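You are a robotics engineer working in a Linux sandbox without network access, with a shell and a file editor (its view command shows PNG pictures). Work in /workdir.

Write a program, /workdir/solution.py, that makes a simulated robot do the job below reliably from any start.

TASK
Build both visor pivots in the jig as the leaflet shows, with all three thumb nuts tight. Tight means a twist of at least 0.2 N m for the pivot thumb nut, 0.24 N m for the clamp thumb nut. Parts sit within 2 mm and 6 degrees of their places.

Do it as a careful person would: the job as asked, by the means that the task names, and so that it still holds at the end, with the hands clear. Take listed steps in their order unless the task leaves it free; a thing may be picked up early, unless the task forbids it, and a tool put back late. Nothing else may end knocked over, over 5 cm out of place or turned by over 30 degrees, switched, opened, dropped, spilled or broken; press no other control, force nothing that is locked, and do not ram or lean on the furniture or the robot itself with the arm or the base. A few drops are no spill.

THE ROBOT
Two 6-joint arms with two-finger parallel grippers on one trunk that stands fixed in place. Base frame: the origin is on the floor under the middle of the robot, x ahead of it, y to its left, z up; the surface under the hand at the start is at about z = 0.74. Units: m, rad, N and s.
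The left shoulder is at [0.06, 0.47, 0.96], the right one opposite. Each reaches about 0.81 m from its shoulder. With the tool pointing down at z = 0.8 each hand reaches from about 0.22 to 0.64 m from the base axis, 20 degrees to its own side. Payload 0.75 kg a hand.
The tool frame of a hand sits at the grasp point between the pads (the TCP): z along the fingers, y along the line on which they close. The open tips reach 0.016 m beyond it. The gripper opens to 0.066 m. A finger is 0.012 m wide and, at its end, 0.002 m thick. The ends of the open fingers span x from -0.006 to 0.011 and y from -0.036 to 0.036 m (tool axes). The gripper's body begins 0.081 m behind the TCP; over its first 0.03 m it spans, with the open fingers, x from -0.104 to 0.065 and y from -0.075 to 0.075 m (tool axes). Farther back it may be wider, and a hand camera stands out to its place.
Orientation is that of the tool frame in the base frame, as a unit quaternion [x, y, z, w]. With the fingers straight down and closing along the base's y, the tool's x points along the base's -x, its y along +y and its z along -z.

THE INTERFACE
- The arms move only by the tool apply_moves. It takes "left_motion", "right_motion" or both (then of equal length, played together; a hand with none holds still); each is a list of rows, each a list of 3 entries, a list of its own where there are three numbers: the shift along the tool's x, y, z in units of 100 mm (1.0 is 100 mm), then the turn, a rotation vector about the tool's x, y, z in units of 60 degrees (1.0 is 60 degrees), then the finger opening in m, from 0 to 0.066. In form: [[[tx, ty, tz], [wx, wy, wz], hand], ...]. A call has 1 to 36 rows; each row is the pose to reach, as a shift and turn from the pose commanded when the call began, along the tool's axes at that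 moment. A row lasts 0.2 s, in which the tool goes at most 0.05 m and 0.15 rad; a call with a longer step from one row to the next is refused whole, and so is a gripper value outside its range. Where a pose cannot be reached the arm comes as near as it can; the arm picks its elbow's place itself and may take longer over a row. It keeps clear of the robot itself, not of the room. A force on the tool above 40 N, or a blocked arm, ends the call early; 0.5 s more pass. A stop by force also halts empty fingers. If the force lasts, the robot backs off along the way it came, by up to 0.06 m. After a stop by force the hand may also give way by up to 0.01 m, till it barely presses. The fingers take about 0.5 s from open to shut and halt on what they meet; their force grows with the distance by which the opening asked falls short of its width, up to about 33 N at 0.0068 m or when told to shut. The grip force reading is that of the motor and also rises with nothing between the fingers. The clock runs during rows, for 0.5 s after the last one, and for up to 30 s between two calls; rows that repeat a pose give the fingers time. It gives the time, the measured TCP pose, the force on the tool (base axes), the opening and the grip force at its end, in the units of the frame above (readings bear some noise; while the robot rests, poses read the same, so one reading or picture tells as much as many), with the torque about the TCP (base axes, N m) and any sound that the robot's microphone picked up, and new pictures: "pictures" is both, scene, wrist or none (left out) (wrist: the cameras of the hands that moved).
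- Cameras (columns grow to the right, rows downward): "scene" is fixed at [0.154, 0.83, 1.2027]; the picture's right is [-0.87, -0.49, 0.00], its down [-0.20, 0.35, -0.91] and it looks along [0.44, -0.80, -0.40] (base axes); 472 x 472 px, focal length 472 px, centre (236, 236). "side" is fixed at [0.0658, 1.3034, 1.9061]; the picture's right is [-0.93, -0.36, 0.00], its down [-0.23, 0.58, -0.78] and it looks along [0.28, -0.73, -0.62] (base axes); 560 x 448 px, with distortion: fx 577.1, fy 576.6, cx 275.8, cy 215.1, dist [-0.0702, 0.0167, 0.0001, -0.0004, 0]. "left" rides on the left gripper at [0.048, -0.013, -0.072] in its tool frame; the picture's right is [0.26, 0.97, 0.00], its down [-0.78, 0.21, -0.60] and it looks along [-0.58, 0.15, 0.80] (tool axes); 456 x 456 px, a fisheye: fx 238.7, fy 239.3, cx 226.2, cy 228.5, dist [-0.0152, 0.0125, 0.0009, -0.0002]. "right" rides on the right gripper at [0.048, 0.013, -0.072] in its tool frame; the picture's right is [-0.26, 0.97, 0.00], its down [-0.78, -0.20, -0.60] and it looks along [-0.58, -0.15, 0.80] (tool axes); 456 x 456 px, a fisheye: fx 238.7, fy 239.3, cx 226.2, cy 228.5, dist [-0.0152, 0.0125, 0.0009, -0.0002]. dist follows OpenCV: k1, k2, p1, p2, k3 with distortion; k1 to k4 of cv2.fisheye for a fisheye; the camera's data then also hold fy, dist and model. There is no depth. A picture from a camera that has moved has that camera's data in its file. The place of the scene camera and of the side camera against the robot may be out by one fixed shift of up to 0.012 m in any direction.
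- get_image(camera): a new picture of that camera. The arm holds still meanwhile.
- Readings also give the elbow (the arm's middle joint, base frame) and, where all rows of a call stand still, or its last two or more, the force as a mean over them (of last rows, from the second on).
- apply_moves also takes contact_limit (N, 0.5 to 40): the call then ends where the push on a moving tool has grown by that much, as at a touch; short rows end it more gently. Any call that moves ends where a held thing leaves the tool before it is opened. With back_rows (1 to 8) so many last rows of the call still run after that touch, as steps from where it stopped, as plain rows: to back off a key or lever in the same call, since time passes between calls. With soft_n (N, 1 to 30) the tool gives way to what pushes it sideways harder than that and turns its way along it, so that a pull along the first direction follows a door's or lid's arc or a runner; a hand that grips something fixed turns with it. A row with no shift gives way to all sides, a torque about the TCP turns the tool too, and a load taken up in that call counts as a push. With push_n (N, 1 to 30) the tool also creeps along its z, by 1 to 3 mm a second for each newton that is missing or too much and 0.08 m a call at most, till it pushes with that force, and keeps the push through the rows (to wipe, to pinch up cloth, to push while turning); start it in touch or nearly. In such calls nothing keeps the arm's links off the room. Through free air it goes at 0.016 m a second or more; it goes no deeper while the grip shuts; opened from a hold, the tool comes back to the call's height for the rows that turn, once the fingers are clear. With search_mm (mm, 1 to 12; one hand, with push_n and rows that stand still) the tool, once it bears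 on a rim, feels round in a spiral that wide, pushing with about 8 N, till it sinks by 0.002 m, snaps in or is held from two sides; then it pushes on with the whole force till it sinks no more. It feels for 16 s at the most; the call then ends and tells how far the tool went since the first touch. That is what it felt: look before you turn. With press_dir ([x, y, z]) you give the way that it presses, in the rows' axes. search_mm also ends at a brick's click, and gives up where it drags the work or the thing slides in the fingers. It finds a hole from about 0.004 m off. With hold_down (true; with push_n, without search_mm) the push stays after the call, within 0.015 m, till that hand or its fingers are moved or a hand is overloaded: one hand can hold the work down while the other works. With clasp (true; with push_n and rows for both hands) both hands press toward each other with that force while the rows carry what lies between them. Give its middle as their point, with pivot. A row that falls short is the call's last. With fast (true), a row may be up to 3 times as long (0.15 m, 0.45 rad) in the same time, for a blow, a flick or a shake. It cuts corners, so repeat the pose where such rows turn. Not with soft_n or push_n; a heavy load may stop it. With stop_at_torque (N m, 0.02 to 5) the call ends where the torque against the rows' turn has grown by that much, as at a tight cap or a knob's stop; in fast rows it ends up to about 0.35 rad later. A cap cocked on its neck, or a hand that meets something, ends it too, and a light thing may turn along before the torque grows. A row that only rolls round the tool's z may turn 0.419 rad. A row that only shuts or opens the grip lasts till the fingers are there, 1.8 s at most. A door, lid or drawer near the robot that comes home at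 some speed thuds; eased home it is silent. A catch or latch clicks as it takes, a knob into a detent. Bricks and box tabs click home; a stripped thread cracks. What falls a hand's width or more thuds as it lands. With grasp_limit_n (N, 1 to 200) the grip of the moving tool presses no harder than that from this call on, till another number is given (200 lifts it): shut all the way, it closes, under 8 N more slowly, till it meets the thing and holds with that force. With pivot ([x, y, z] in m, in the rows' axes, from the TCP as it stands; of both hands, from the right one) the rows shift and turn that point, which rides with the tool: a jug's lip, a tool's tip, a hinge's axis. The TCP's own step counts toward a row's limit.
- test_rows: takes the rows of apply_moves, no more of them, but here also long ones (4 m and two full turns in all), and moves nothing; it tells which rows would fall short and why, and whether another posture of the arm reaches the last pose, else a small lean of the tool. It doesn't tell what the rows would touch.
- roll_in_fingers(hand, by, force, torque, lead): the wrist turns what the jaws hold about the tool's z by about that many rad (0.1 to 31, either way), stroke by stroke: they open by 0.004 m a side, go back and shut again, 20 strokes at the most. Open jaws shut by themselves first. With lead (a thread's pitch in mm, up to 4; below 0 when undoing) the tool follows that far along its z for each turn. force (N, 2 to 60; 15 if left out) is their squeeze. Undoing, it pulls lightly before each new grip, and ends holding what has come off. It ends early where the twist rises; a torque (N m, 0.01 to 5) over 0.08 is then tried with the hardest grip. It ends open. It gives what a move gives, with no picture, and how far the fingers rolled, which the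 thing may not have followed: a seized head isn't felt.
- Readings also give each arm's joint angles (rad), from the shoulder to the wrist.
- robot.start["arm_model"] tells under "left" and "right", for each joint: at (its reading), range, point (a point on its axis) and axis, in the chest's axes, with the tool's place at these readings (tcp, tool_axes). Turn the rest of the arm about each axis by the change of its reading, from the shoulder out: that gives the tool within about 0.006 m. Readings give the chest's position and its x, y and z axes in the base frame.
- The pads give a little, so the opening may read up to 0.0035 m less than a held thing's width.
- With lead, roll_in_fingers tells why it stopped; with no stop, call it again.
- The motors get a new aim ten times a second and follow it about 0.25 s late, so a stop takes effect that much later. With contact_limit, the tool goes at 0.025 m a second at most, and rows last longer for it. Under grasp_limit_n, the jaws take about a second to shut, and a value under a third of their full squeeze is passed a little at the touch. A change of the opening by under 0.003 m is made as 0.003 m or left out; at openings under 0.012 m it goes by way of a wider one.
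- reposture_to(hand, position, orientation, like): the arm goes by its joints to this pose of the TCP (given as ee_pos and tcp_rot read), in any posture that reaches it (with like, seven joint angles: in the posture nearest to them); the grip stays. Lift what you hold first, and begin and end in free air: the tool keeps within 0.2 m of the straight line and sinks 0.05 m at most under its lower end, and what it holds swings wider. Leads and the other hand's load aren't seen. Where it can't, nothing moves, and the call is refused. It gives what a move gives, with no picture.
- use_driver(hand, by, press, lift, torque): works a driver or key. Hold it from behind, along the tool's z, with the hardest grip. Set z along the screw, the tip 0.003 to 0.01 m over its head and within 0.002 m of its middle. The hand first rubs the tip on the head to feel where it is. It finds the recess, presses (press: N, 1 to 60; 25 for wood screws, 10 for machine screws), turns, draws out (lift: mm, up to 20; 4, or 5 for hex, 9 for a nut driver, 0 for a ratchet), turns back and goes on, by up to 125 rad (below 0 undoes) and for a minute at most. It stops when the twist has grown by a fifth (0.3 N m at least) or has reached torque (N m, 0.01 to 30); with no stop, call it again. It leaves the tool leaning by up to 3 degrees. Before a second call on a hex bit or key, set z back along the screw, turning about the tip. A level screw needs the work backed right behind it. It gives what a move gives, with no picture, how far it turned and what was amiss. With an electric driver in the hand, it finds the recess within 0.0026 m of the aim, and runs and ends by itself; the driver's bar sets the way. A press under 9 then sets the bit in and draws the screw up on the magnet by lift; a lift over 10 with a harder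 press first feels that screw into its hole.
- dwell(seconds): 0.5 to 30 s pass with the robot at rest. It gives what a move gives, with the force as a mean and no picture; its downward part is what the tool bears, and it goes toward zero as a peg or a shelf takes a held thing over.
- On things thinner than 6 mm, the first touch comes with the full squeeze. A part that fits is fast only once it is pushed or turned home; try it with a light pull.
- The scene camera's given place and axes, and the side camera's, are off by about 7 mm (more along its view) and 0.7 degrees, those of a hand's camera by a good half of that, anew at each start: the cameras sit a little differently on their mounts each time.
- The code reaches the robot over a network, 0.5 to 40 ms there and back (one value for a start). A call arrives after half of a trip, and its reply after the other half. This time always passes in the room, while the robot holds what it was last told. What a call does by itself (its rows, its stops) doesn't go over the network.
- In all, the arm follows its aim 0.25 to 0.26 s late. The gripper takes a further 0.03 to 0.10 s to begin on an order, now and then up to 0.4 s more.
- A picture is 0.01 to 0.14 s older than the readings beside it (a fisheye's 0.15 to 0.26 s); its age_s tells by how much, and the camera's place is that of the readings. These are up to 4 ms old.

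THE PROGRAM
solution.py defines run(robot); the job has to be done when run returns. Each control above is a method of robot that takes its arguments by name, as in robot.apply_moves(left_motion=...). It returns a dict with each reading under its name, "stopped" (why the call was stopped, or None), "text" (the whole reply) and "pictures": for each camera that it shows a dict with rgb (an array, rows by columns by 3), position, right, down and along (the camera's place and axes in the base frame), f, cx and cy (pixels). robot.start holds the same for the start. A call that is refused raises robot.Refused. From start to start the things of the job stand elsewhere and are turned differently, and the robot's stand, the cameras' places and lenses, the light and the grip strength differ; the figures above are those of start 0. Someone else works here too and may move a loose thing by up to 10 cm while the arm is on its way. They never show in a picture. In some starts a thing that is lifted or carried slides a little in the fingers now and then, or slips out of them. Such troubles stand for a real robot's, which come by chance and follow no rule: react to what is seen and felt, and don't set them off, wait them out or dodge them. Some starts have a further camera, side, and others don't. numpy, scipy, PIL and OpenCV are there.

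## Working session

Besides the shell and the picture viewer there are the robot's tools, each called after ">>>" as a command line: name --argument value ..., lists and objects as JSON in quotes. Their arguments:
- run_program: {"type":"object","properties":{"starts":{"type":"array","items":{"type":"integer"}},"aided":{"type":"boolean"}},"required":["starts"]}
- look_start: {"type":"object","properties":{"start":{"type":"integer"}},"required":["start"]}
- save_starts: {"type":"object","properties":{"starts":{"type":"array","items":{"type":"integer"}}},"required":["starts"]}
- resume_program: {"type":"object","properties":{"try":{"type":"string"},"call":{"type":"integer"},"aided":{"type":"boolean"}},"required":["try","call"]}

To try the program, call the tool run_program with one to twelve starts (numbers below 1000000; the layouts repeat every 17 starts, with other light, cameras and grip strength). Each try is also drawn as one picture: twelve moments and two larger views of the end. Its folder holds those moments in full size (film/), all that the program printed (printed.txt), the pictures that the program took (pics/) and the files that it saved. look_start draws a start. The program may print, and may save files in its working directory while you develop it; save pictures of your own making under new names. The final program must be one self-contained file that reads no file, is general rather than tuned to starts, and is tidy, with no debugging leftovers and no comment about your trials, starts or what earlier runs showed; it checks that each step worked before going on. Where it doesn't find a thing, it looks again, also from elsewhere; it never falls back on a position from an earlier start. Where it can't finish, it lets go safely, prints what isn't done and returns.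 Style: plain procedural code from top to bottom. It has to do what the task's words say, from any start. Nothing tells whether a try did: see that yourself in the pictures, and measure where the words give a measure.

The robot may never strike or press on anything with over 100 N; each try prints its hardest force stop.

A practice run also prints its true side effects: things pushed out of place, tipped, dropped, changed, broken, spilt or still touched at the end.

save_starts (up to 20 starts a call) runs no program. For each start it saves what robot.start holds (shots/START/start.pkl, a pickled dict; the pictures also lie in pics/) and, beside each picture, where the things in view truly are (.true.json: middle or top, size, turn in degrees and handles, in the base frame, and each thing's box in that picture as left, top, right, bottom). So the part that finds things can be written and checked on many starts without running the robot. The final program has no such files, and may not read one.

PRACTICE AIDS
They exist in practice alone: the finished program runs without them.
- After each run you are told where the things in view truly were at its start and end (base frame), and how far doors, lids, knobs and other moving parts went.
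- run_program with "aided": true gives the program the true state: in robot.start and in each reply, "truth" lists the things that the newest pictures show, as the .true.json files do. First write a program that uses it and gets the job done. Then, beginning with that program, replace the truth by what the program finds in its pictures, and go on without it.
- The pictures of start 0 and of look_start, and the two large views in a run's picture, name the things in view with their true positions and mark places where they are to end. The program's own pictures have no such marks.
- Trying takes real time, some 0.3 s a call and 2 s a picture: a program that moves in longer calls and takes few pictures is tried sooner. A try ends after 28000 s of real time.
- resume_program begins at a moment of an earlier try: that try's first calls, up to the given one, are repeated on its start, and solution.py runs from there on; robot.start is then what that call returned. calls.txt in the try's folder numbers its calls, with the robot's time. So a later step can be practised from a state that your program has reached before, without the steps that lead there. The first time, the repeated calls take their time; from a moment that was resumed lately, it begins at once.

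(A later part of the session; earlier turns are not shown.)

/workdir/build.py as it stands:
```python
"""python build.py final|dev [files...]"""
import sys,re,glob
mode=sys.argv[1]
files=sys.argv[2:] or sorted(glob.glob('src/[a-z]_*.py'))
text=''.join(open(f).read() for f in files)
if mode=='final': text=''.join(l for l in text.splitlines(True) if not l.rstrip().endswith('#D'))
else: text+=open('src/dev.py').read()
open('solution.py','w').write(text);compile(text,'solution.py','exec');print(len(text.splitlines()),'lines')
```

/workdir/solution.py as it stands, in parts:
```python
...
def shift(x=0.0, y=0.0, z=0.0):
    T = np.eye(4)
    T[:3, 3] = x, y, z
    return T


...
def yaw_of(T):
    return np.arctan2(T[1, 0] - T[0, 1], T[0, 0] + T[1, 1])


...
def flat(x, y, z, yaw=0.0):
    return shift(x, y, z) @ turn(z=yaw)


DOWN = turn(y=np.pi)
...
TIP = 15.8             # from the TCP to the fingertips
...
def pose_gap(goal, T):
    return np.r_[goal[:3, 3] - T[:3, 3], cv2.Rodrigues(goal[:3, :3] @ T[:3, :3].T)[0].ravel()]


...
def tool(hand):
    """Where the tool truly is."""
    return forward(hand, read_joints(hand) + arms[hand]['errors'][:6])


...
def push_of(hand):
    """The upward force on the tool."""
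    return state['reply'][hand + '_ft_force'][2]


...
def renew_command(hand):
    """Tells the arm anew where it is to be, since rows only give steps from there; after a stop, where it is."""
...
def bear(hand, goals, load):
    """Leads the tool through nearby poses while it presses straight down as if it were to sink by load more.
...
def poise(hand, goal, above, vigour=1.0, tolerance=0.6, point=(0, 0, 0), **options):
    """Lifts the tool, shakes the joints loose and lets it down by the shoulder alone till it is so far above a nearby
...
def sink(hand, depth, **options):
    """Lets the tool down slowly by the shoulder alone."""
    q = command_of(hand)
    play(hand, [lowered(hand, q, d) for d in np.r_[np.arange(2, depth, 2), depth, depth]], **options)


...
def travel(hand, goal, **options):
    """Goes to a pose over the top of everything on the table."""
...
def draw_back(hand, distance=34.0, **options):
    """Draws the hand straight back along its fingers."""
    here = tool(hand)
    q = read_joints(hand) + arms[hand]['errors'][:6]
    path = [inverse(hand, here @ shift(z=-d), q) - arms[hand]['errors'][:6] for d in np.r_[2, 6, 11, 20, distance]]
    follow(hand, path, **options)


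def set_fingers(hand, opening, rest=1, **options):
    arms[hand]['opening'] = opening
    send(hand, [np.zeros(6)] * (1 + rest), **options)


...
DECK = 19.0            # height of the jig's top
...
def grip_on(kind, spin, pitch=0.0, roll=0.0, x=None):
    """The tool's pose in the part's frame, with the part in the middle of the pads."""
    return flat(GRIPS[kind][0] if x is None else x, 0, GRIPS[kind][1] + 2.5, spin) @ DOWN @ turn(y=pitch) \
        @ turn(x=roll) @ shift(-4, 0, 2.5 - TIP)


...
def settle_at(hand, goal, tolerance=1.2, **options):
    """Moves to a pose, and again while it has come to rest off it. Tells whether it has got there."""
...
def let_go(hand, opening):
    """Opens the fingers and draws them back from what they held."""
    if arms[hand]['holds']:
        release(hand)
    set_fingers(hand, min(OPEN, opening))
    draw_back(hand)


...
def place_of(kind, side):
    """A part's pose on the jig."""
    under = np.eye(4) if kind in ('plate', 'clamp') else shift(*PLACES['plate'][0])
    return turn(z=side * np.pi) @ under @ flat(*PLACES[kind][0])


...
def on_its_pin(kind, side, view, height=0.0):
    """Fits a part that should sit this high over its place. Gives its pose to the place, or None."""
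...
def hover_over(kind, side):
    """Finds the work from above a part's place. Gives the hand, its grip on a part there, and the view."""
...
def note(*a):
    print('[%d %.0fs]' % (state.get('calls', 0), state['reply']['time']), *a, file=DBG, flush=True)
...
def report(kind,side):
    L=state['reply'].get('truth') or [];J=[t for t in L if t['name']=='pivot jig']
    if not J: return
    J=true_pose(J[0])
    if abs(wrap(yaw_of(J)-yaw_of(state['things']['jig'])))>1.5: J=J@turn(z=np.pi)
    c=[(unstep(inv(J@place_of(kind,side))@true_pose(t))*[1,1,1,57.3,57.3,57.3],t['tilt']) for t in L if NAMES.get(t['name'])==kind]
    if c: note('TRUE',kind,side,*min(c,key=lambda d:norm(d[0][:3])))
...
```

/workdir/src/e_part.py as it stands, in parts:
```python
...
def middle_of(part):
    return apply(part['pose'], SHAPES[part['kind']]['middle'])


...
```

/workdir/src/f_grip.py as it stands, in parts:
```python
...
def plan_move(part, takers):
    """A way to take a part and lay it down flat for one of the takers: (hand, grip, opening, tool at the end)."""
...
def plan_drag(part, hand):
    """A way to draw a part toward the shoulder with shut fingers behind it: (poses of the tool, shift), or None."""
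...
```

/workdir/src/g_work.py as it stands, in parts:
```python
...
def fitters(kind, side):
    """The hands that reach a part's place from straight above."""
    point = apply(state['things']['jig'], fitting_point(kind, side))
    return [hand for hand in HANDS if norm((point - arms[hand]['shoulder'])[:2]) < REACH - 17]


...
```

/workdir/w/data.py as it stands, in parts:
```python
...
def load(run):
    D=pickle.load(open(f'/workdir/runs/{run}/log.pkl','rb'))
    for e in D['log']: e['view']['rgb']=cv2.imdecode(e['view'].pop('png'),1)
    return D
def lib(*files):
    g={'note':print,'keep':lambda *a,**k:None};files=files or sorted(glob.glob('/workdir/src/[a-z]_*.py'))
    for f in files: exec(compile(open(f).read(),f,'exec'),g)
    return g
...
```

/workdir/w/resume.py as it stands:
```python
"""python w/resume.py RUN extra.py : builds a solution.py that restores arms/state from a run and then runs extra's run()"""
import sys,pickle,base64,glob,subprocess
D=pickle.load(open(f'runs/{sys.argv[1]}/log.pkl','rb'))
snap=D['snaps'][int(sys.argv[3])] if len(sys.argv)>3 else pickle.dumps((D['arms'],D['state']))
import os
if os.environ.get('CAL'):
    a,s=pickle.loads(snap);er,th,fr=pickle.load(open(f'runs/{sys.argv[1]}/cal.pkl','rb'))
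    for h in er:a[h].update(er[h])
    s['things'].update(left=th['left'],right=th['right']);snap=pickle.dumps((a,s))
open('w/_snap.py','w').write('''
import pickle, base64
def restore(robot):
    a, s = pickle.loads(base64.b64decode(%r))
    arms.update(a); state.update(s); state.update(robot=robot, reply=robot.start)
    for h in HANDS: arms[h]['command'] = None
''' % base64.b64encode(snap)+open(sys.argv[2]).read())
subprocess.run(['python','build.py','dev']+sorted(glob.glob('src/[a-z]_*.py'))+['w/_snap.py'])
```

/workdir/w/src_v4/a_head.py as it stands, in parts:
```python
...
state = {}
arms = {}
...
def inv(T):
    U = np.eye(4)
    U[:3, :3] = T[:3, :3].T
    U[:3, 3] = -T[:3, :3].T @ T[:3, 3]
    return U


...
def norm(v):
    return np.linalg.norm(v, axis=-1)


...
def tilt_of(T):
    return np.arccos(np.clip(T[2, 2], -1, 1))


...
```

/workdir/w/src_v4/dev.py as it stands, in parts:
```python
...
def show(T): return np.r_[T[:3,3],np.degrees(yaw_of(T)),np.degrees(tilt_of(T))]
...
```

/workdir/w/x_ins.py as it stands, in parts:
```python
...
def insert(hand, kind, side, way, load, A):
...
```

```bash
cd /workdir; sed -n 604,622p runs/018_start44/dbg.txt | cut -c1-330; sed -n 655,668p runs/018_start44/dbg.txt | cut -c1-250; cat w/t_crop.py; python w/t_crop.py 330 60 018_start44 800 801 804 805 806 2>&1 | tail -3
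```

```text
[798 1574s] TRUE nut 0 [ 0.4  0.6  0.   0.   0.  74. ] 0
[798 1574s] ===== ('nut', 1)
[801 1583s] examine nut [ 314.1 -194.6  746.3  -89.4   31. ] [745.1  31. ] False 0.64
[801 1583s] lay aside right nut grip [ -0.   -2.   21.2 -90.    7.5] to [276.  -58.5 762.2 -90.    7.5]
[805 1592s] take right nut [-0.5  0.8 -0.3  0.  -0.  -0. ] 0.56
[806 1593s]   > apply_moves ["right hand out of reach, approached as far as the arm can: row 1 (row 1: the arm would meet the robot's body; short by 0.011 m and 0.017 rad)"]
[806 1593s]    arrive [ 11.6   4.1 -25.3   5.7  -2.1   3.1]
[808 1595s]   > apply_moves ["right hand out of reach, approached as far as the arm can: row 1 (row 1: the arm would meet the robot's body; short by 0.029 m and 0.017 rad)"]
[808 1595s]    again  [ 10.9   3.8 -25.4   3.4  -0.4   1.8]
[810 1596s]   > apply_moves ["right hand out of reach, approached as far as the arm can: row 1 (row 1: the arm would meet the robot's body; short by 0.029 m and 0.017 rad)"]
[810 1596s]    again  [ 10.5   3.3 -25.6   1.6   1.9  -0.5]
[812 1598s]   > apply_moves ["right hand out of reach, approached as far as the arm can: row 1 (row 1: the arm would meet the robot's body; short by 0.029 m and 0.017 rad)"]
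[812 1598s]    again  [ 10.2   3.  -25.6  -0.6   3.4  -1.6]
[819 1611s] examine nut [ 314.1 -194.6  746.7  -88.6   33.2] [745.2  33.2] False 0.62
[819 1611s] lay aside right nut grip [ -0.   -2.2  19.7 -90.    7.5] to [276.  -58.7 760.7 -90.    7.5]
[821 1619s]   > apply_moves ["right hand out of reach, approached as far as the arm can: row 4 (row 4: the arm would meet the robot's body; short by 0.007 m and 0.0 rad)"]
[823 1621s]   > apply_moves ["right hand out of reach, approached as far as the arm can: row 5 (row 5: the arm would meet the robot's body; short by 0.006 m and 0.0 rad)"]
[823 1621s] MISHAP the right arm is stopped on its way
[849 1673s] jig at [382.5 115.  740.  172.7   0. ]
[891 1786s] examine nut [ 314.3 -194.4  746.3  -62.7   30.9] [745.8  30.9] False 0.63
[891 1786s] lay aside right nut grip [  -0.5   -2.    21.2 -105.     7.5] to [277.8 -57.5 762.2 -30.    7.5]
[895 1796s] take right nut [-0.3  0.8 -0.6 -0.  -0.   0. ] 0.55
[896 1796s]   > apply_moves ["right hand out of reach, approached as far as the arm can: row 1 (row 1: the arm would meet the robot's body; short by 0.01 m and 0.017 rad)"]
[896 1796s]    arrive [ 12.8   3.6 -25.4   3.3  -4.    0.5]
[898 1798s]   > apply_moves ["right hand out of reach, approached as far as the arm can: row 1 (row 1: the arm would meet the robot's body; short by 0.03 m and 0.017 rad)"]
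[898 1798s]    again  [ 11.9   3.5 -25.4   1.9  -2.3  -2. ]
[900 1799s]   > apply_moves ["right hand out of reach, approached as far as the arm can: row 1 (row 1: the arm would meet the robot's body; short by 0.029 m and 0.017 rad)"]
[900 1799s]    again  [ 12.1   3.8 -25.1   2.4  -4.   -1.2]
[902 1801s]   > apply_moves ["right hand out of reach, approached as far as the arm can: row 1 (row 1: the arm would meet the robot's body; short by 0.029 m and 0.017 rad)"]
[902 1801s]    again  [ 11.8   3.8 -25.1   2.4  -2.9  -1.6]
[909 1814s] examine nut [ 313.9 -194.5  746.3  -88.8   30.9] [744.8  30.9] False 0.6
[909 1814s] lay aside right nut grip [  0.6  -2.2  19.7 -75.    7.5] to [276.6 -58.6 760.7 -75.    7.5]
[913 1824s] take right nut [-0.8  1.  -0.6  0.  -0.   0. ] 0.55
"""t_crop.py RUN size pad calls...   (RUN may be changed inline)"""
import sys,time;sys.path.insert(0,'w')
from data import *
g=lib();G=type('G',(),g);g['note']=lambda *a:None
size=int(sys.argv[1]);pad=int(sys.argv[2]);out=[]
for a in sys.argv[3:]:
    if '_' in a: D=load(a);G.arms.update(D['arms']);G.state.update(D['state']);continue
    raw=a.endswith('r');a=a.rstrip('r')
    for e in [e for e in D['log'] if str(e['call'])==a][:1]:
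        v=e['view'];items=[]
        if 'held' in e: items.append((e['kind'],G.view_tool(v)@e['held']))
        if 'pose' in e: items.append((e['kind'],e['pose']))
        if 'jig' in e: items+=[(k,e['jig']@T) for k,T in e['built'][::-1]]+[('jig',e['jig'])]
        im=draw(g,v,items,size=size,pad=pad,crop=bool(items),dots=not raw);cv2.putText(im,'%s %d'%(e['tag'],e['call']),(4,14),0,.5,(0,255,255));out.append(im)
mont(out[:24],'/workdir/w/a.png',max(1,1600//size))
```

View /workdir/w/a.png

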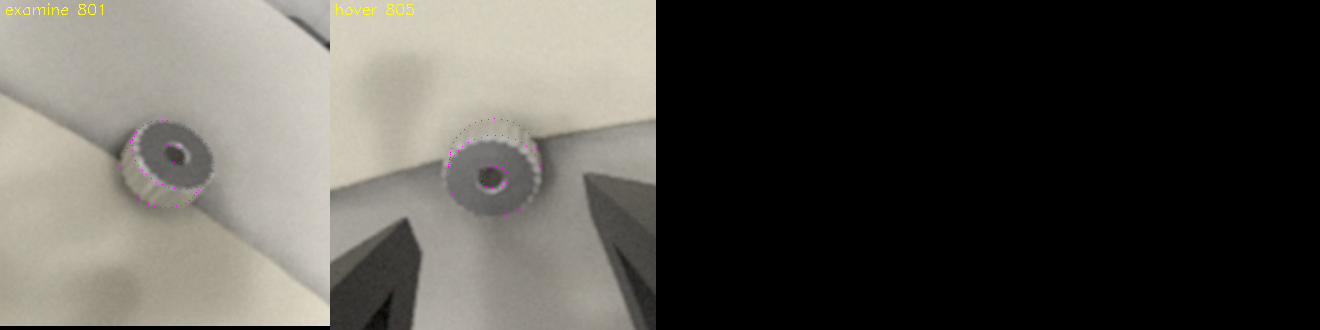

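```bash
cd /workdir; export OMP_NUM_THREADS=1 OPENBLAS_NUM_THREADS=1; cat > w/t_case.py <<'E'
"""t_case.py RUN snap examinecall side: plan for an examined part"""
import sys,time;sys.path.insert(0,'w')
from data import *
import os
a=sys.argv[1:]
os.chdir('/tmp');g=lib(*sorted(glob.glob('/workdir/src/[a-z]_*.py')),'/workdir/src/dev.py');G=type('G',(),g);g['note']=lambda *a:None
for r,snap,call,side in zip(*[a[k::4] for k in range(4)]):
    D=load(r);A,S=pickle.loads(D['snaps'][int(snap)]);G.arms.update(A);G.state.update(S)
    e=[e for e in D['log'] if e['call']==int(call) and e['tag']=='examine'][0]
    part=min((p for p in G.state['loose'] if p['kind']==e['kind']),key=lambda p:G.norm(G.middle_of(p)-e['pose'][:3,3]))
    part.update(pose=e['pose'],flat=G.tilt_of(e['pose'])<.01)
    t0=time.time();pl=G.plan_move(part,G.fitters(e['kind'],int(side)))
    print(r,e['kind'],G.show(e['pose']),pl and (pl[0],'grip',G.show(pl[1]@G.DOWN),pl[2],'tool',G.show(part['pose']@pl[1]@G.DOWN),'end',G.show(pl[3]@G.DOWN),'part end',G.show(pl[3]@G.inv(pl[1]))),'%.1fs'%(time.time()-t0))
    if not pl:
        for h in G.HANDS: print(h,G.plan_drag(part,h) is not None)
E
python w/t_case.py 018_start44 250 252 1 018_start44 798 801 1 018_start54 734 737 1 018_start44 668 673 0
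```

```text
018_start44 pawl [321.2 320.9 746.1 167.5  89.9] ('left', 'grip', array([-13.3,  14.8,  10. , -90. ,  90. ]), np.float64(47.0), 'tool', array([336.6, 327.6, 760.8,  77. ,   0.5]), 'end', array([343.3, 295.3, 762.6,  90. ,  45.8]), 'part end', array([330. , 298.9, 745.1, 180. ,  44.2])) 1.9s
018_start44 nut [ 314.1 -194.6  746.3  -89.4   31. ] ('right', 'grip', array([ 0. ,  5.9, 20.2, 90. ,  7.5]), 39.0, 'tool', array([ 308.9, -196. ,  766.6,    0.8,   23.6]), 'end', array([276. , -50.6, 761.2,  90. ,   7.5]), 'part end', array([276. , -56.5, 741. ,   0. ,   0. ])) 1.2s
018_start54 nut [438.7 224.2 747.8   0.6  34. ] ('left', 'grip', array([ 0. ,  5.7, 18.7, 90. ,  7.5]), 35.0, 'tool', array([439.2, 218.5, 766.4,  90.6,  26.5]), 'end', array([441. , 263.7, 767.7,  90. ,   7.5]), 'part end', array([441., 258., 749.,   0.,   0.])) 1.4s
018_start44 nut [573.8 559.3 741.7 -89.5   7.9] ('left', 'grip', array([ 2.8,  2.8, 19.3, 45. ,  0. ]), 35.0, 'tool', array([574.4, 555.1, 760.9, -44.5,   7.9]), 'end', array([517. , 547.4, 768.3,  75. ,   0. ]), 'part end', array([516. , 543.5, 749. ,  30. ,   0. ])) 1.3s
```

```bash
cd /workdir; export OMP_NUM_THREADS=1 OPENBLAS_NUM_THREADS=1; cat w/t_pawl.py; python w/t_pawl.py 018 | cut -c1-700
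```

```text
import sys,re,glob,pickle,numpy as np
for r in sorted(glob.glob('/workdir/runs/%s_*'%sys.argv[1])):
    D=pickle.load(open(r+'/log.pkl','rb'));steps=[(int(m[1]),m[2]+m[3]) for m in re.finditer(r"\[(\d+) \d+s\] ===== \('(\w+)', (\d)",open(r+'/dbg.txt').read())]
    last={};out={0:[],1:[]};y0=None
    for e in D['log']:
        L=e['truth'] or [];J=[t for t in L if t['name']=='pivot jig']
        if not J: continue
        J=J[0];a=np.radians(J['yaw']);R=np.array([[np.cos(a),np.sin(a)],[-np.sin(a),np.cos(a)]])
        for t in L:
            if t['name']=='pawl':
                p=R@(np.array(t['centre'][:2])-J['centre'][:2])*1e3
                if abs(abs(p[0])-88)<4 and abs(abs(p[1])-16)<12 and t['centre'][2]<0.773:
                    s=int(p[0]<0);y=(t['yaw']-J['yaw']-180*s+180)%360-180
                    st=[n for c,n in steps if c<e['call']][-1]
                    if last.get(s)!=y: out[s].append('%s/%s%d:%+d'%(st,e['tag'][:2],e['call'],y));last[s]=y
    print(r[-11:]);[print('   ',' '.join(o)) for o in out.values()]
018_start41
    pawl0/pl524:-1 nut1/pl1156:-2
    pawl1/pl498:-2 wheel1/ov842:-3 nut0/pl1008:-4 nut0/pl1017:-3 nut0/pl1063:-4 nut1/ov1110:-3
018_start42
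    pawl1/pl322:-3 buffer1/pl431:-2 nut1/pl815:-1
    pawl0/pl361:-2 cover0/ov605:+0 nut0/pl718:+1
018_start43
    pawl1/pl270:-2 pawl0/pl301:-1 buffer1/pl364:+0 catch0/pl437:+1 wheel0/ov466:+2 wheel0/pl471:+3 wheel1/pl482:-3 wheel1/ov578:-2 cover1/ov616:+0 cover1/ov622:+1 cover0/ov667:+2 cover0/ov677:+3 nut0/pl739:+4 nut0/pl763:+5 nut0/pl788:+6 nut1/pl1003:+7 nut1/pl1064:+6
    pawl0/pl301:-2 nut0/pl763:-1 nut0/pl798:-2 nut0/pl836:-1 nut0/pl847:-2 nut0/pl884:-1 nut0/pl895:-2 nut0/pl932:-1 nut0/pl943:-2 nut1/pl992:-1
018_start44
    pawl0/pl352:-2 buffer0/pl373:-1 catch0/pl503:+0 wheel1/ov571:+1 cover1/ov609:+2 cover1/ov614:+3 cover0/pl628:-2 nut0/pl781:-1
    pawl1/pl314:-1 pawl0/ov347:+0 catch1/ov475:-1 wheel1/pl576:+0
018_start45
    pawl1/pl287:-3 catch1/pl469:-1 nut1/pl961:-2 nut1/pl1153:-1
    pawl0/pl309:-4 catch0/pl511:-2 nut0/pl718:-3
018_start48
    pawl0/pl312:-2 buffer1/ov373:+0 buffer1/ov377:+1 buffer1/pl382:+2 catch1/pl426:+3 catch0/pl464:+5 wheel0/pl473:-2 wheel0/ov494:-1
    pawl1/pl289:-1 buffer1/pl382:-2
018_start50
    pawl1/pl272:-1 catch1/pl362:+0 cover0/ov592:-1 nut1/pl814:+0 nut1/pl872:+1 nut1/pl891:+0
    pawl0/pl296:-2 buffer1/ov336:-1 buffer1/pl341:+0 catch1/pl362:+1 wheel0/pl395:+0 wheel1/ov443:+1 cover1/ov481:+2 cover1/ov486:+3 cover1/pl491:+4 cover0/pl500:+5 cover0/pl510:-3 cover0/ov533:+0 cover0/ov540:+2 cover0/pl636:+0 cover0/ov672:+2 nut0/pl749:+3 nut0/pl782:+4
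018_start51
    pawl1/pl349:-2 cover1/ov768:-1 cover0/ov858:-2 cover0/ov861:-1 nut1/ov1091:-2 nut1/pl1141:-3 nut1/pl1150:-2 nut1/pl1167:-3
    pawl0/pl406:-2 catch1/ov554:-1 catch0/ov578:+0 catch0/pl583:+1 wheel0/pl591:-2 wheel0/ov681:+0 wheel0/ov685:+2 wheel1/ov714:+3 wheel1/pl719:+4 cover1/ov763:+5 cover0/pl782:+0 cover0/ov810:+2 cover0/ov822:+3 cover0/ov847:+4 cover0/pl900:+0 cover0/ov929:+1 nut0/pl1055:+2
018_start52
    pawl0/pl283:-2 nut0/pl677:-1 nut0/pl685:-2
    pawl1/pl236:-2 buffer0/ov302:-1 wheel1/ov507:+0 nut1/pl764:+1 nut1/pl816:+0
018_start54
    pawl0/pl298:-2 nut1/ex750:-3
    pawl1/pl256:-2 catch1/pl420:+0 cover1/ov568:-1
018_start55
    pawl1/pl589:-2
    pawl0/pl625:-3 cover0/ov881:-2 nut0/pl933:-1
018_start57
    pawl1/pl272:-2 buffer0/ov325:-1 buffer1/cl343:+0 buffer1/pl357:+1 wheel0/ov442:+2 wheel1/pl459:+0 cover1/ov512:+1 cover1/ov519:+2 cover1/ov530:+3 cover1/ov559:+4 cover1/su600:+5 cover1/pl611:-3 cover0/ov665:-2 nut0/ex686:-1 nut0/pl730:+1 nut0/pl738:+2 nut0/pl746:+3 nut0/pl754:+5 nut0/pl762:+6 nut0/pl771:+7 nut1/cl845:+6
    pawl0/pl307:-2 nut0/cl691:-3 nut0/ov699:-2 nut0/pl714:-1 nut0/pl738:+0 nut0/pl762:+1 nut1/ex850:+2
```

```bash
cd /workdir; export OMP_NUM_THREADS=1 OPENBLAS_NUM_THREADS=1; python w/dbg.py 018_start48 296 384 'poise|sunk' | cut -c1-200; grep -n "=====" runs/018_start48/dbg.txt | head -12; tail -3 runs/018_start48/calls.txt; sed -n 380,384p runs/018_start48/calls.txt
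```

```text
296 take left pawl [0.8 1 0 0.1 0 4] 0.82
297 arrive [1.1 0.5 -1 0.9 4 2.6]
302 hover [0.6 -0.3 17.4 -12.2 8 0.3] {i .73} {i .75} {w[-1.1 0.3 0.7 | 1 -2 -3] .79}
307 p8.0 aim[0 0] miss[1 0.1 -3.4] tilt[1 -5] Fz3 {i .72} {w .79}
308 home [0.5 -0.3 -0.4 -0.8 -2.6 -4] F [-1.6 1.3 10.4]
312 placed pawl [-0.1 0 1.2 11.4 -3 2.5] 0.78 {w .74}
312 TRUE pawl 0 [0.2 -0.2 0 0 0 -0.3] 0
312 657s ===== ('buffer', 0)
313 placed pawl [-0.1 0 0.5 2.2 -1.3 3.4] 0.75 {w .75}
313 TRUE pawl 0 [0.2 -0.2 0 0 0 -0.3] 0
315 667s examine buffer [415.1 603.7 740 0 0] [740.6 2.4] True 0.86
318 take left buffer [1.1 0.6 0 0 0 0] 0.79
319 arrive [1 0.5 1.8 0.5 -4.8 -2.4]
320 again [0.5 0.8 1.2 1.3 -1.9 5.2]
321 again [0.7 1.1 1.1 2.8 -2.6 3.4]
326 hover [-1.4 -0.1 15.6 -0.8 -5.1 -1570.6] {i .81} {i .77} {w[1.6 -0.5 0.5 | -1 1 1] .73}
333 p8.0 aim[0 0] miss[0.5 -0.5 -3.9] tilt[-15 -25] Fz3.6 {i .74} {w .71}
334 home [0.2 -0.5 -0.1 -14.5 -25.2 -1571.5] F [1.5 -2.1 3.4]
338 placed buffer [0 0.2 1.7 -4.2 -1.4 -0] 0.7 {w[-0.5 0.5 -1.3 | -2 3 -6] .77}
338 TRUE buffer 0 [0.6 0 0 0 0 52] 180
338 703s ===== ('buffer', 1)
339 placed pawl [0.1 0 1.1 5.4 5.8 11.4] 0.76 {w .76}
339 TRUE pawl 1 [1.1 -0.5 0 0 0 0.7] 0
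343 722s examine buffer [522.6 -241.7 748 0 0] [747.7 1.9] True 0.82
343 722s lay aside right buffer grip [4 0 19 0 0] to [380.5 -2 760 0 0]
346 take right buffer [-0.8 -0.5 0 0 0 -0] 0.8
347 arrive [-0.4 0.7 -0.1 -1.1 1.5 -1.5]
356 750s examine buffer [376.2 -2.3 740 0 0] [741.5 1.5] True 0.85 {i .72}
360 take left buffer [-0.5 0.3 0 0 0 -0] 0.81
361 arrive [1.4 0.3 -1.6 -0.1 -3.1 1.2]
362 again [-1.3 1.1 0.5 4.6 8.7 4.3]
363 again [0 0.1 0.3 2.5 -2.8 -2.8]
368 hover [-1 0.8 15.5 6.3 0.2 1575.5] {i .77} {i .74} {w[0.5 1.1 1 | -1 -2 -1] .68}
373 p8.0 aim[0 0] miss[-0.4 -0.2 -1.4] tilt[16 -12] Fz5.8 {i .81} {w .61}
377 p8.0 aim[0.2 0.6] miss[-0.6 0.4 -4.5] tilt[15 -2] Fz1.4 {i .82} {w .65}
378 home [-0.7 0.7 -0.6 16.7 -1 1568.5] F [-1.1 1.3 3.4]
382 placed buffer [0 -0.2 1.4 5.1 1.3 -0] 0.75 {w[0 -0.1 -1.7 | 1 1 -0] .7}
382 TRUE buffer 1 [0.6 0 0 0 0 -124] 0
382 795s ===== ('catch', 1)
29:[46 124s] ===== ('plate', 0)
54:[77 203s] ===== ('plate', 1)
85:[121 298s] ===== ('clamp', 0)
173:[241 515s] ===== ('pawl', 1)
211:[289 608s] ===== ('pawl', 0)
230:[312 657s] ===== ('buffer', 0)
255:[338 703s] ===== ('buffer', 1)
289:[382 795s] ===== ('catch', 1)
321:[426 876s] ===== ('catch', 0)
348:[464 950s] ===== ('wheel', 0)
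380:[499 1005s] ===== ('wheel', 1)
416:[549 1104s] ===== ('cover', 1)
859 1681.6 s apply_moves
860 1682.5 s apply_moves
861 1686.5 s apply_moves
380 791.9 s apply_moves
381 793.5 s apply_moves
382 795.0 s apply_moves
383 798.3 s apply_moves
384 800.8 s apply_moves
```

```bash
cd /workdir; export OMP_NUM_THREADS=1 OPENBLAS_NUM_THREADS=1; cat > w/x_creep.py <<'E'
def yaws(label):
    hand, G, view = hover_over('pawl', 0)
    seen = on_its_pin('pawl', 0, view); report('pawl', 0); report('pawl', 1)
    note('YAW', label, None if seen is None else round(np.degrees(yaw_of(seen)), 2))
    return hand, G
def square(hand, G, dx=0, dy=0, dz=0):
    set_fingers(hand, 22, rest=0)
    settle_at(hand, state['things']['jig'] @ place_of('pawl', 0) @ shift(dx, dy, dz) @ G)
    set_fingers(hand, 0, grasp_limit_n=200)
    bear(hand, [tool(hand)], None)
    let_go(hand, 22)
def hold_clamp(hand, force, secs):
    arms[hand]['opening'] = 46
    G = min((state['things']['jig'] @ place_of('clamp', 0) @ grip_on('clamp', s) for s in np.radians([0, 90, 180, 270])), key=lambda T: norm(pose_gap(T, tool(hand))[3:]))
    travel(hand, G @ shift(z=-25)); settle_at(hand, G)
    set_fingers(hand, 0, grasp_limit_n=force); bear(hand, [tool(hand)], None)
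    call('dwell', seconds=secs)
    let_go(hand, 46)
def taps(hand, n, secs=0):
    arms[hand]['opening'] = 0
    T = state['things']['jig'] @ shift(-120, 35, DECK + TIP)
    T = flat(*T[:3, 3], yaw_of(tool(hand) @ DOWN)) @ DOWN
    travel(hand, T @ shift(z=-25)); renew_command(hand)
    for k in range(n):
        poise(hand, T, 3, 1, 3); sink(hand, 8)
        note('  tap', push_of(hand))
        if secs: call('dwell', seconds=secs)
    draw_back(hand)
def run(robot):
    restore(robot); state['surveys'] = 1
    hand, G = yaws('start'); yaws('again')
    call('dwell', seconds=30); yaws('dwell 30')
    square(hand, G); yaws('squared')
    call('dwell', seconds=30); yaws('dwell 30')
    hold_clamp(hand, 16, 20); yaws('clamp 16N 20 s')
    taps(hand, 1, 20); yaws('press 20 s')
    taps(hand, 4); yaws('4 taps')
    hold_clamp(hand, 200, 20); yaws('clamp hard 20 s')
    call('dwell', seconds=30); yaws('dwell 30')
E
python w/resume.py 018_start48 w/x_creep.py 382; grep -n "^def run" solution.py
```

```text
2080 lines
1961:def run(robot):
2022:def run(robot):
2054:def run(robot):
```

>>> resume_program --try "018_start48" --call 382 --aided true

```text
start 48: the program ran to its end; ended at 1033 s after 57 calls; force stops 0; side effects: none; picture: runs/021_start48/film.png
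truly, at the start (base frame, m): pivot jig middle [0.473, 0.122, 0.761], turned 119.0 degrees; back plate middle [0.356, 0.385, 0.766], turned -135.0 degrees; ratchet wheel middle [0.427, 0.505, 0.752], turned -177.0 degrees; pawl middle [0.586, 0.518, 0.744], turned 3.0 degrees; buffer middle [0.414, 0.603, 0.744], turned 157.0 degrees; release catch middle [0.487, 0.322, 0.748], turned -174.0 degrees; pivot cover middle [0.52, 0.405, 0.752], turned 88.0 degrees; back plate middle [0.397, -0.161, 0.766], turned -166.0 degrees; ratchet wheel middle [0.423, -0.083, 0.752], turned -91.0 degrees; pawl middle [0.566, -0.192, 0.744], turned -87.0 degrees; buffer middle [0.519, -0.241, 0.752], turned 87.0 degrees; release catch middle [0.304, -0.251, 0.756], turned 37.0 degrees; pivot cover middle [0.497, -0.109, 0.752], turned -93.0 degrees; pivot thumb nut middle [0.587, 0.469, 0.745], turned -147.0 degrees; pivot thumb nut middle [0.496, -0.199, 0.753], turned -91.0 degrees; clamp thumb nut middle [0.475, -0.287, 0.753], turned -65.0 degrees
truly, at the end (base frame, m): pivot jig middle [0.406, 0.176, 0.761], turned 120.0 degrees; back plate middle [0.375, 0.23, 0.778], turned 120.0 degrees; ratchet wheel middle [0.427, 0.505, 0.752], turned -177.0 degrees; pawl middle [0.349, 0.244, 0.772], turned 121.0 degrees; buffer middle [0.361, 0.249, 0.772], turned -170.0 degrees; release catch middle [0.487, 0.322, 0.748], turned -174.0 degrees; pivot cover middle [0.52, 0.405, 0.752], turned 88.0 degrees; back plate middle [0.437, 0.122, 0.778], turned -60.0 degrees; ratchet wheel middle [0.423, -0.083, 0.752], turned -91.0 degrees; pawl middle [0.465, 0.107, 0.772], turned -63.0 degrees; buffer middle [0.451, 0.102, 0.772], turned 175.0 degrees; release catch middle [0.305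, -0.251, 0.756], turned 37.0 degrees; pivot cover middle [0.498, -0.11, 0.752], turned -93.0 degrees; pivot thumb nut middle [0.587, 0.469, 0.745], turned -147.0 degrees; pivot thumb nut middle [0.496, -0.2, 0.753], turned -91.0 degrees; clamp thumb nut middle [0.406, 0.176, 0.775], turned 101.0 degrees
```

```bash
cd /workdir; grep "YAW\|TRUE\|tap\|Error\|>" runs/021_start48/dbg.txt | cut -c1-200; cat runs/021_start48/printed.txt | tail
```

```text
[384 800s] TRUE pawl 0 [-0.3 -0.2  0.   0.   0.   3.7] 0
[384 800s] TRUE pawl 1 [ 0.7  0.7  0.   0.   0.  -0.3] 0
[384 800s] YAW start 3.78
[385 802s] TRUE pawl 0 [-0.3 -0.2  0.   0.   0.   3.7] 0
[385 802s] TRUE pawl 1 [ 0.7  0.7  0.   0.   0.  -0.3] 0
[385 802s] YAW again 3.36
[387 834s] TRUE pawl 0 [-0.3 -0.2  0.   0.   0.   3.7] 0
[387 834s] TRUE pawl 1 [ 0.7  0.7  0.   0.   0.  -0.3] 0
[387 834s] YAW dwell 30 3.57
[396 845s] TRUE pawl 0 [-0.3 -0.9  0.   0.   0.   0.7] 0
[396 845s] TRUE pawl 1 [ 0.7  0.7  0.   0.   0.  -0.3] 0
[396 845s] YAW squared 0.99
[398 877s] TRUE pawl 0 [-0.3 -0.9  0.   0.   0.   0.7] 0
[398 877s] TRUE pawl 1 [ 0.7  0.7  0.   0.   0.  -0.3] 0
[398 877s] YAW dwell 30 1.41
[407 909s] TRUE pawl 0 [-0.3 -0.6  0.   0.   0.   1.7] 0
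[407 909s] TRUE pawl 1 [ 0.7  0.7  0.   0.   0.  -0.3] 0
[407 909s] YAW clamp 16N 20 s 1.74
[411 918s]   tap 9.4
[414 942s] TRUE pawl 0 [-0.3 -0.6  0.   0.   0.   1.7] 0
[414 942s] TRUE pawl 1 [ 0.7  0.7  0.   0.   0.  -0.3] 0
[414 942s] YAW press 20 s 2.3
[418 951s]   tap 13.3
[420 955s]   tap 9.1
[422 959s]   tap 7.3
[424 963s]   tap 11.6
[426 967s] TRUE pawl 0 [-0.3 -0.6  0.   0.   0.   1.7] 0
[426 967s] TRUE pawl 1 [ 0.7  0.7  0.   0.   0.  -0.3] 0
[426 967s] YAW 4 taps 2.82
[437 1001s] TRUE pawl 0 [-0.3 -0.4  0.   0.   0.   2.7] 0
[437 1001s] TRUE pawl 1 [ 1.5 -0.1  0.   0.   0.  -1.3] 0
[437 1001s] YAW clamp hard 20 s 3.02
[439 1033s] TRUE pawl 0 [-0.3 -0.4  0.   0.   0.   2.7] 0
[439 1033s] TRUE pawl 1 [ 1.5 -0.1  0.   0.   0.  -1.3] 0
[439 1033s] YAW dwell 30 2.51
```

```bash
cd /workdir; export OMP_NUM_THREADS=1 OPENBLAS_NUM_THREADS=1; cat > w/t_creep.py <<'E'
import sys,re,glob,pickle,numpy as np
for r in sys.argv[1:]:
    r='/workdir/runs/'+r
    D=pickle.load(open(r+'/log.pkl','rb'))
    last={};out={}
    for e in D['log']:
        L=e['truth'] or [];J=[t for t in L if t['name']=='pivot jig']
        if not J: continue
        J=J[0];a=np.radians(J['yaw']);R=np.array([[np.cos(a),np.sin(a)],[-np.sin(a),np.cos(a)]])
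        for t in L:
            for name,c in (('pawl',(88,16)),('buffer',(86,2)),('ratchet wheel',(54,0)),('back plate',(62,0)),('release catch',(104,16)),('clamp thumb nut',(0,0))):
              if t['name']==name:
                p=R@(np.array(t['centre'][:2])-J['centre'][:2])*1e3
                if abs(abs(p[0])-c[0])<4 and abs(abs(p[1])-c[1])<6 and t['foot_top_z'][0]<0.769:
                    s=int(p[0]<0)*(c[0]>0);y=(t['yaw']-J['yaw']-180*s+180)%360-180;k=(s,name)
                    if last.get(k)!=y: out.setdefault(k,['tilt%d'%t['tilt']]).append('%d:%+d'%(e['call'],y));last[k]=y
    print(r[-11:]);[print('   ',k,' '.join(o[:26])) for k,o in sorted(out.items())]
E
python w/t_creep.py 018_start43 018_start57 018_start50 018_start51 018_start48 018_start41| cut -c1-250
```

```text
018_start43
    (0, 'back plate') tilt0 106:+0 1003:+1
    (0, 'buffer') tilt0 364:-89 403:-88 482:-109 583:-110 798:-109 895:-108 943:-107 1003:-106
    (0, 'clamp thumb nut') tilt0 202:-118 210:-58 219:-133 232:-149 296:-148 317:-147 398:-146 437:-145 466:-144 471:-143 482:-144 578:-143 616:-142 622:-141 670:-140 739:-139 771:-138 798:-137 895:-136 943:-135 1054:-134
    (0, 'pawl') tilt0 270:-2 301:-1 364:+0 437:+1 466:+2 471:+3 482:-3 578:-2 616:+0 622:+1 667:+2 677:+3 739:+4 763:+5 788:+6 1003:+7 1064:+6
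    (0, 'ratchet wheel') tilt0 583:+144 763:+143 977:+142 1003:+143
    (0, 'release catch') tilt0 403:+0 437:+2 482:+1 622:+2 682:+3 963:+1 977:+0 1003:+1
    (1, 'back plate') tilt1 63:+1 68:+0 296:+1 301:+0 317:+1 322:+0
    (1, 'buffer') tilt0 322:-169 437:-155 462:-156 466:-155 622:-156 677:-155 731:-156 747:-155 763:-156 788:-155 798:-156 884:-155 895:-156
    (1, 'pawl') tilt0 301:-2 763:-1 798:-2 836:-1 847:-2 884:-1 895:-2 932:-1 943:-2 992:-1
    (1, 'ratchet wheel') tilt0 471:-74 788:-73 798:-74 895:-75 932:-74 943:-75 1003:-74
    (1, 'release catch') tilt0 437:+0 462:-1 466:+0 622:-1 677:+0 731:-1 739:+0 895:-1 932:+0 943:-1 1003:+0
018_start57
    (0, 'back plate') tilt1 122:+0 530:+1 746:+0
    (0, 'buffer') tilt0 357:-82 382:-80 442:-81 459:-68 512:-67 611:-58 746:-57 762:-56 771:-55 850:-56
    (0, 'clamp thumb nut') tilt0 213:+73 221:+124 230:+104 251:+85 302:+86 330:+87 343:+88 413:+89 442:+90 447:+91 459:+90 512:+92 519:+93 530:+94 538:+93 545:+94 554:+93 641:+94 665:+95 714:+96 722:+97 746:+98 789:+99 825:+100 845:+99
    (0, 'pawl') tilt0 272:-2 325:-1 343:+0 357:+1 442:+2 459:+0 512:+1 519:+2 530:+3 559:+4 600:+5 611:-3 665:-2 686:-1 730:+1 738:+2 746:+3 754:+5 762:+6 771:+7 845:+6
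    (0, 'ratchet wheel') tilt0 484:+60
    (0, 'release catch') tilt0 382:+1 418:+2 459:+0 512:+1 530:+2 554:+3 730:+2 738:+1 746:+0 762:-1 789:+0 825:+1 926:+2
    (1, 'back plate') tilt0 86:+0 251:+1 566:+0 665:+1 670:+0 699:+1 714:+0 845:-1
    (1, 'buffer') tilt0 330:-80 418:-74 447:-75 699:-74 714:-75 722:-78 789:-79
    (1, 'pawl') tilt0 307:-2 691:-3 699:-2 714:-1 738:+0 762:+1 850:+2
    (1, 'ratchet wheel') tilt0 447:-104 566:-105 665:-104 670:-105 686:-104 691:-105 699:-104 714:-105 722:-104 730:-105 771:-104 789:-105 845:-106
    (1, 'release catch') tilt0 418:+0 691:-2 699:+2 714:+0 722:+2 738:+0 789:-2 825:-1 832:-2 850:-3
018_start50
    (0, 'back plate') tilt1 126:+0
    (0, 'buffer') tilt0 341:+29 790:+28
    (0, 'clamp thumb nut') tilt0 215:+30 223:+79 233:+41 250:+29 272:+30 319:+31 336:+32 341:+33 362:+34 386:+35 420:+36 448:+37 486:+38 491:+39 500:+38 533:+41 540:+42 554:+43 600:+44 636:+43 672:+46 725:+47 765:+48
    (0, 'pawl') tilt0 272:-1 362:+0 592:-1 814:+0 872:+1 891:+0
    (0, 'ratchet wheel') tilt0 448:+61 586:+60 891:+59
    (0, 'release catch') tilt0 362:+0 592:-1 830:+0 838:-1 855:+0 891:-1
    (1, 'back plate') tilt0 96:+0 296:-1 500:+0 547:-1 600:+0
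    (1, 'buffer') tilt0 319:-22 357:-23 386:-21 395:-12 500:+18 510:+17 533:+20 540:+22 554:+26 558:+22 562:+26 565:+24 571:+17 574:+15 600:+16 636:+23 717:+22 725:+23
    (1, 'pawl') tilt0 296:-2 336:-1 341:+0 362:+1 395:+0 443:+1 481:+2 486:+3 491:+4 500:+5 510:-3 533:+0 540:+2 636:+0 672:+2 749:+3 782:+4
    (1, 'ratchet wheel') tilt0 420:-143 500:-140 757:-139
    (1, 'release catch') tilt0 386:+0 420:+1 500:-2 510:-1 592:+0 600:+1 636:+0 672:+1 782:+0
018_start51
    (0, 'back plate') tilt0 190:+0 1182:-1
    (0, 'buffer') tilt0 534:+94
    (0, 'clamp thumb nut') tilt0 275:-65 283:-8 292:-42 311:-59 349:-58 534:-57 559:-56 583:-55 681:-53 685:-52 714:-51 719:-50 768:-49 773:-48 810:-46 814:-45 834:-44 851:-43 929:-42 1008:-41
    (0, 'pawl') tilt0 349:-2 768:-1 858:-2 861:-1 1091:-2 1141:-3 1150:-2 1167:-3
    (0, 'ratchet wheel') tilt0 719:-48 822:-47 1091:-48 1107:-47 1116:-48 1158:-47 1167:-48
    (0, 'release catch') tilt0 559:+0 1141:+1 1167:+0 1182:-1
    (1, 'back plate') tilt0 164:+0
    (1, 'buffer') tilt0 428:-42 591:-44 714:-45 773:-44 782:-47 900:-44
    (1, 'pawl') tilt0 406:-2 554:-1 578:+0 583:+1 591:-2 681:+0 685:+2 714:+3 719:+4 763:+5 782:+0 810:+2 822:+3 847:+4 900:+0 929:+1 1055:+2
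    (1, 'ratchet wheel') tilt0 690:-137 822:-136
    (1, 'release catch') tilt0 583:-1 681:+0 685:+1 690:+0 757:+1 827:+2 900:-2 929:-1 968:+0
018_start48
    (0, 'back plate') tilt1 72:+0
    (0, 'buffer') tilt180 338:+52 382:+53 473:+50 595:+49 655:+50 669:+49 677:+50
    (0, 'clamp thumb nut') tilt0 212:-50 220:-1 229:-13 241:-27 284:-26 373:-25 377:-24 417:-23 426:-22 544:-21 595:-19 632:-18 837:-17
    (0, 'pawl') tilt0 312:-2 373:+0 377:+1 382:+2 426:+3 464:+5 473:-2 494:-1
    (0, 'ratchet wheel') tilt0 499:+3 587:+2
    (0, 'release catch') tilt0 464:+0 473:+1 544:+2
    (1, 'back plate') tilt0 111:+0 382:+1 421:+0
    (1, 'buffer') tilt0 382:-124 426:-137 797:-138 813:-137 829:-138 860:-140
    (1, 'pawl') tilt0 289:-1 382:-2
    (1, 'ratchet wheel') tilt0 549:-180 789:+179 813:-180
    (1, 'release catch') tilt0 426:+1 789:+0 805:+1 837:-1 846:+0 860:-1
018_start41
    (0, 'back plate') tilt0 324:+0 1156:-1
    (0, 'buffer') tilt0 546:+37 790:+39 951:+40 959:+39 992:+40 1000:+39 1063:+40 1124:+39
    (0, 'clamp thumb nut') tilt0 447:+85 455:+144 465:+85 476:+84 847:+83 921:+84 1156:+83
    (0, 'pawl') tilt0 524:-1 1156:-2
    (0, 'ratchet wheel') tilt0 816:+149 1156:+148
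    (0, 'release catch') tilt0 790:+0 921:+1 967:+0 976:+1 1000:+0 1063:+1 1085:+0
    (1, 'back plate') tilt0 347:+0 1156:-1
    (1, 'buffer') tilt2 564:+155 717:+160 842:+159 1156:+158 1204:+159 1227:+158
    (1, 'pawl') tilt0 498:-2 842:-3 1008:-4 1017:-3 1063:-4 1110:-3
    (1, 'ratchet wheel') tilt0 847:-77 1156:-78
    (1, 'release catch') tilt0 717:+0
```

```bash
cd /workdir; export OMP_NUM_THREADS=1 OPENBLAS_NUM_THREADS=1; cat > w/t_nuts.py <<'E'
import sys,re,glob,pickle,numpy as np
for r in sorted(glob.glob('/workdir/runs/%s*'%sys.argv[1])):
    D=pickle.load(open(r+'/log.pkl','rb'));txt=open(r+'/dbg.txt').read()
    tw=[(int(m[1]),float(m[2]),float(m[3]),float(m[4])) for m in re.finditer(r"\[(\d+) \d+s\] +twist (\S+) (\S+) (\S+)",txt)]
    groups=[]
    for c,a,f,t in tw:
        if not groups or c-groups[-1][-1][0]>1: groups.append([])
        groups[-1].append((c,f,t))
    last={};out={}
    for e in D['log']:
        L=e['truth'] or [];J=[t for t in L if t['name']=='pivot jig']
        if not J: continue
        J=J[0];a=np.radians(J['yaw']);R=np.array([[np.cos(a),np.sin(a)],[-np.sin(a),np.cos(a)]])
        for t in L:
            for name,c,z in (('pivot thumb nut',(54,0),0.7875),('clamp thumb nut',(0,0),.769)):
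              if t['name']==name:
                p=R@(np.array(t['centre'][:2])-J['centre'][:2])*1e3
                if abs(abs(p[0])-c[0])<4 and abs(abs(p[1])-c[1])<6 and t['foot_top_z'][0]<z:
                    s=int(p[0]<0)*(c[0]>0);y=(t['yaw']-J['yaw']+180)%360-180;k=name[:5]+str(s)
                    if last.get(k)!=y: out.setdefault(k,[]).append('%d:%+d'%(e['call'],y));last[k]=y
    print(r[-11:],' '.join('%d-%d:%.2f'%(g[0][0],g[-1][0],max(x[1] for x in g)) for g in groups))
    for k,o in sorted(out.items()): print('   ',k,' '.join(o if len(o)<11 else o[:5]+['..']+o[5:-1][::4]+o[-1:]))
E
python w/t_nuts.py 018 | cut -c1-250; python w/t_nuts.py 017 | cut -c1-250
```

```text
018_start41 468-472:0.44 1020-1035:0.35 1043-1058:0.35 1066-1081:0.35 1184-1199:0.34 1207-1222:0.36 1230-1238:0.41
    clamp0 447:+85 455:+144 465:+85 476:+84 847:+83 921:+84 1156:+83
    pivot0 992:-152 1000:-92 1008:-32 1017:-82 1040:-100 1063:-101 1085:-102 1156:-103
    pivot1 1156:+121 1164:-179 1172:-118 1181:+169 1204:+161 1227:+157 1242:+143
018_start42 292-294:0.47 730-740:0.39 836-846:0.39
    clamp0 272:+31 280:+86 289:+39 298:+35 824:+36
    pivot0 807:-32 815:+28 824:+88 833:+36 850:+12
    pivot1 700:+15 708:+76 718:+135 727:+74 744:+57
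018_start43 222-228:0.48 791-794:0.38 839-843:0.41 887-891:0.43 935-939:0.46 1057-1060:0.40
    clamp0 202:-118 210:-58 219:-133 232:-149 296:-148 .. 317:-147 471:-143 622:-141 798:-137 1054:-134
    pivot0 1028:+88 1036:+148 1045:-152 1054:+162 1064:+152
    pivot1 763:+39 771:+99 779:+159 788:+118 798:+108 .. 836:+109 943:+98 977:+99
018_start44 235-246:0.46 784-794:0.38
    clamp0 215:-9 223:+40 232:-5 250:-21 309:-20 .. 470:-19 658:-15 764:-13
    pivot0 756:+27 764:+87 772:+147 781:+87 798:+74
018_start45 239-242:0.52 755-770:0.33 778-793:0.33 801-816:0.34 860-875:0.35 883-885:0.40 997-1012:0.29 1020-1035:0.28 1043-1047:0.13 1064-1079:0.29 1087-1102:0.24 1110-1125:0.25 1133-1148:0.24 1156-1171:0.35 1215-1230:0.26 1238-1253:0.35 1261-1276:0
    clamp0 219:-149 227:-89 236:-137 246:-146 1084:-145
    pivot0 969:-152 977:-92 985:-32 994:-90 1017:-100 .. 1040:-102 1175:-106 1364:-110 1487:-113
    pivot1 726:+156 734:-144 743:-84 752:-159 775:-164 798:-166 820:-167 880:-168 889:-169 1258:-168
018_start48 232-237:0.49 730-739:0.45 849-856:0.40
    clamp0 212:-50 220:-1 229:-13 241:-27 284:-26 .. 373:-25 544:-21 837:-17
    pivot0 702:-30 710:+30 718:+90 727:+30 743:+17
    pivot1 821:+115 829:+175 837:-125 846:+179 860:+166
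018_start50 236-246:0.45 777-778:0.39 875-887:0.42
    clamp0 215:+30 223:+79 233:+41 250:+29 272:+30 .. 319:+31 386:+35 491:+39 554:+43 725:+47 765:+48
    pivot0 846:-144 855:-83 863:-24 872:-95 891:-108
    pivot1 749:+82 757:+142 765:-158 774:+153 782:+149
018_start51 295-307:0.47 1046-1051:0.38 1170-1178:0.45
    clamp0 275:-65 283:-8 292:-42 311:-59 349:-58 .. 534:-57 685:-52 773:-48 851:-43 1008:-41
    pivot0 1141:-101 1150:-40 1158:+19 1167:-33 1182:-52
    pivot1 1018:+157 1026:-142 1034:-82 1043:-138 1055:-148
018_start52 207-207:0.42 697-704:0.46 819-833:0.41
    clamp0 187:-73 195:-13 204:-66 272:-65 366:-64 420:-63 498:-62 536:-61 764:-60
    pivot0 669:-176 677:-116 685:-56 694:-103 708:-123
    pivot1 790:-17 799:+44 807:+104 816:+33 837:+16
018_start54 231-231:0.44 727-730:0.39 860-875:0.35 883-890:0.45 934-943:0.42
    clamp0 211:-153 219:-104 228:-147
    pivot0 699:-19 707:+41 715:+101 724:+23 734:+14
    pivot1 832:-116 840:-56 848:+4 857:-41 880:-64 894:-65 947:-68
018_start55 562-564:0.51 977-986:0.40 1083-1094:0.41
    clamp0 542:+20 550:+80 559:+30 568:+24
    pivot0 1055:-134 1063:-74 1071:-13 1080:-56 1098:-66
    pivot1 949:-85 957:-25 965:+35 974:-25 990:-41
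018_start57 233-247:0.43 774-785:0.43 828-828:0.42 978-982:0.40
    clamp0 213:+73 221:+124 230:+104 251:+85 302:+86 .. 330:+87 447:+91 530:+94 641:+94 746:+98 926:+100 986:+101
    pivot0 950:-20 958:+41 966:+100 975:+59 986:+47
    pivot1 746:+0 754:+59 762:+120 771:+62 789:+41
017_start34 302-305:0.11
    clamp0 284:+161 290:-142 296:-79 307:+0
017_start35 210-215:0.17 222-227:0.14 235-242:0.36 251-255:0.38 264-271:0.48 721-726:0.15 734-740:0.38 802-805:0.08 813-825:0.26 833-838:0.30 847-850:0.09 858-859:0.20 869-872:0.22 881-887:0.29 895-899:0.26 907-913:0.24 921-921:0.37
    clamp0 217:-56 229:+12 244:-79 257:-88 275:-95 .. 292:-94 365:-90 405:-86 463:-83 472:-79 622:-75 728:-71 925:-68
    pivot0 709:+100 715:+162 728:-126 744:+158 863:+157
    pivot1 791:-7 796:+53 807:+133 827:+57 840:+58 852:+56 863:+55 874:+53 901:+52
017_start36 187-190:0.07 198-201:0.10 209-212:0.21 220-227:0.33 235-242:0.27 250-259:0.42
    clamp0 192:+65 203:+137 214:+64 229:+51 244:+44 .. 263:+40 304:+47 313:+51 474:+55 520:+59 528:+61
017_start37 177-182:0.12 189-192:0.06 200-209:0.29
    clamp0 184:-126 194:-58 211:+151
017_start39 
017_start40 142-146:0.28 172-175:0.08 182-185:0.06 193-208:0.33 217-218:0.41
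    clamp0 177:+74 187:+146 210:+34 222:+33 250:+34 267:+35 269:+37 317:+38
```

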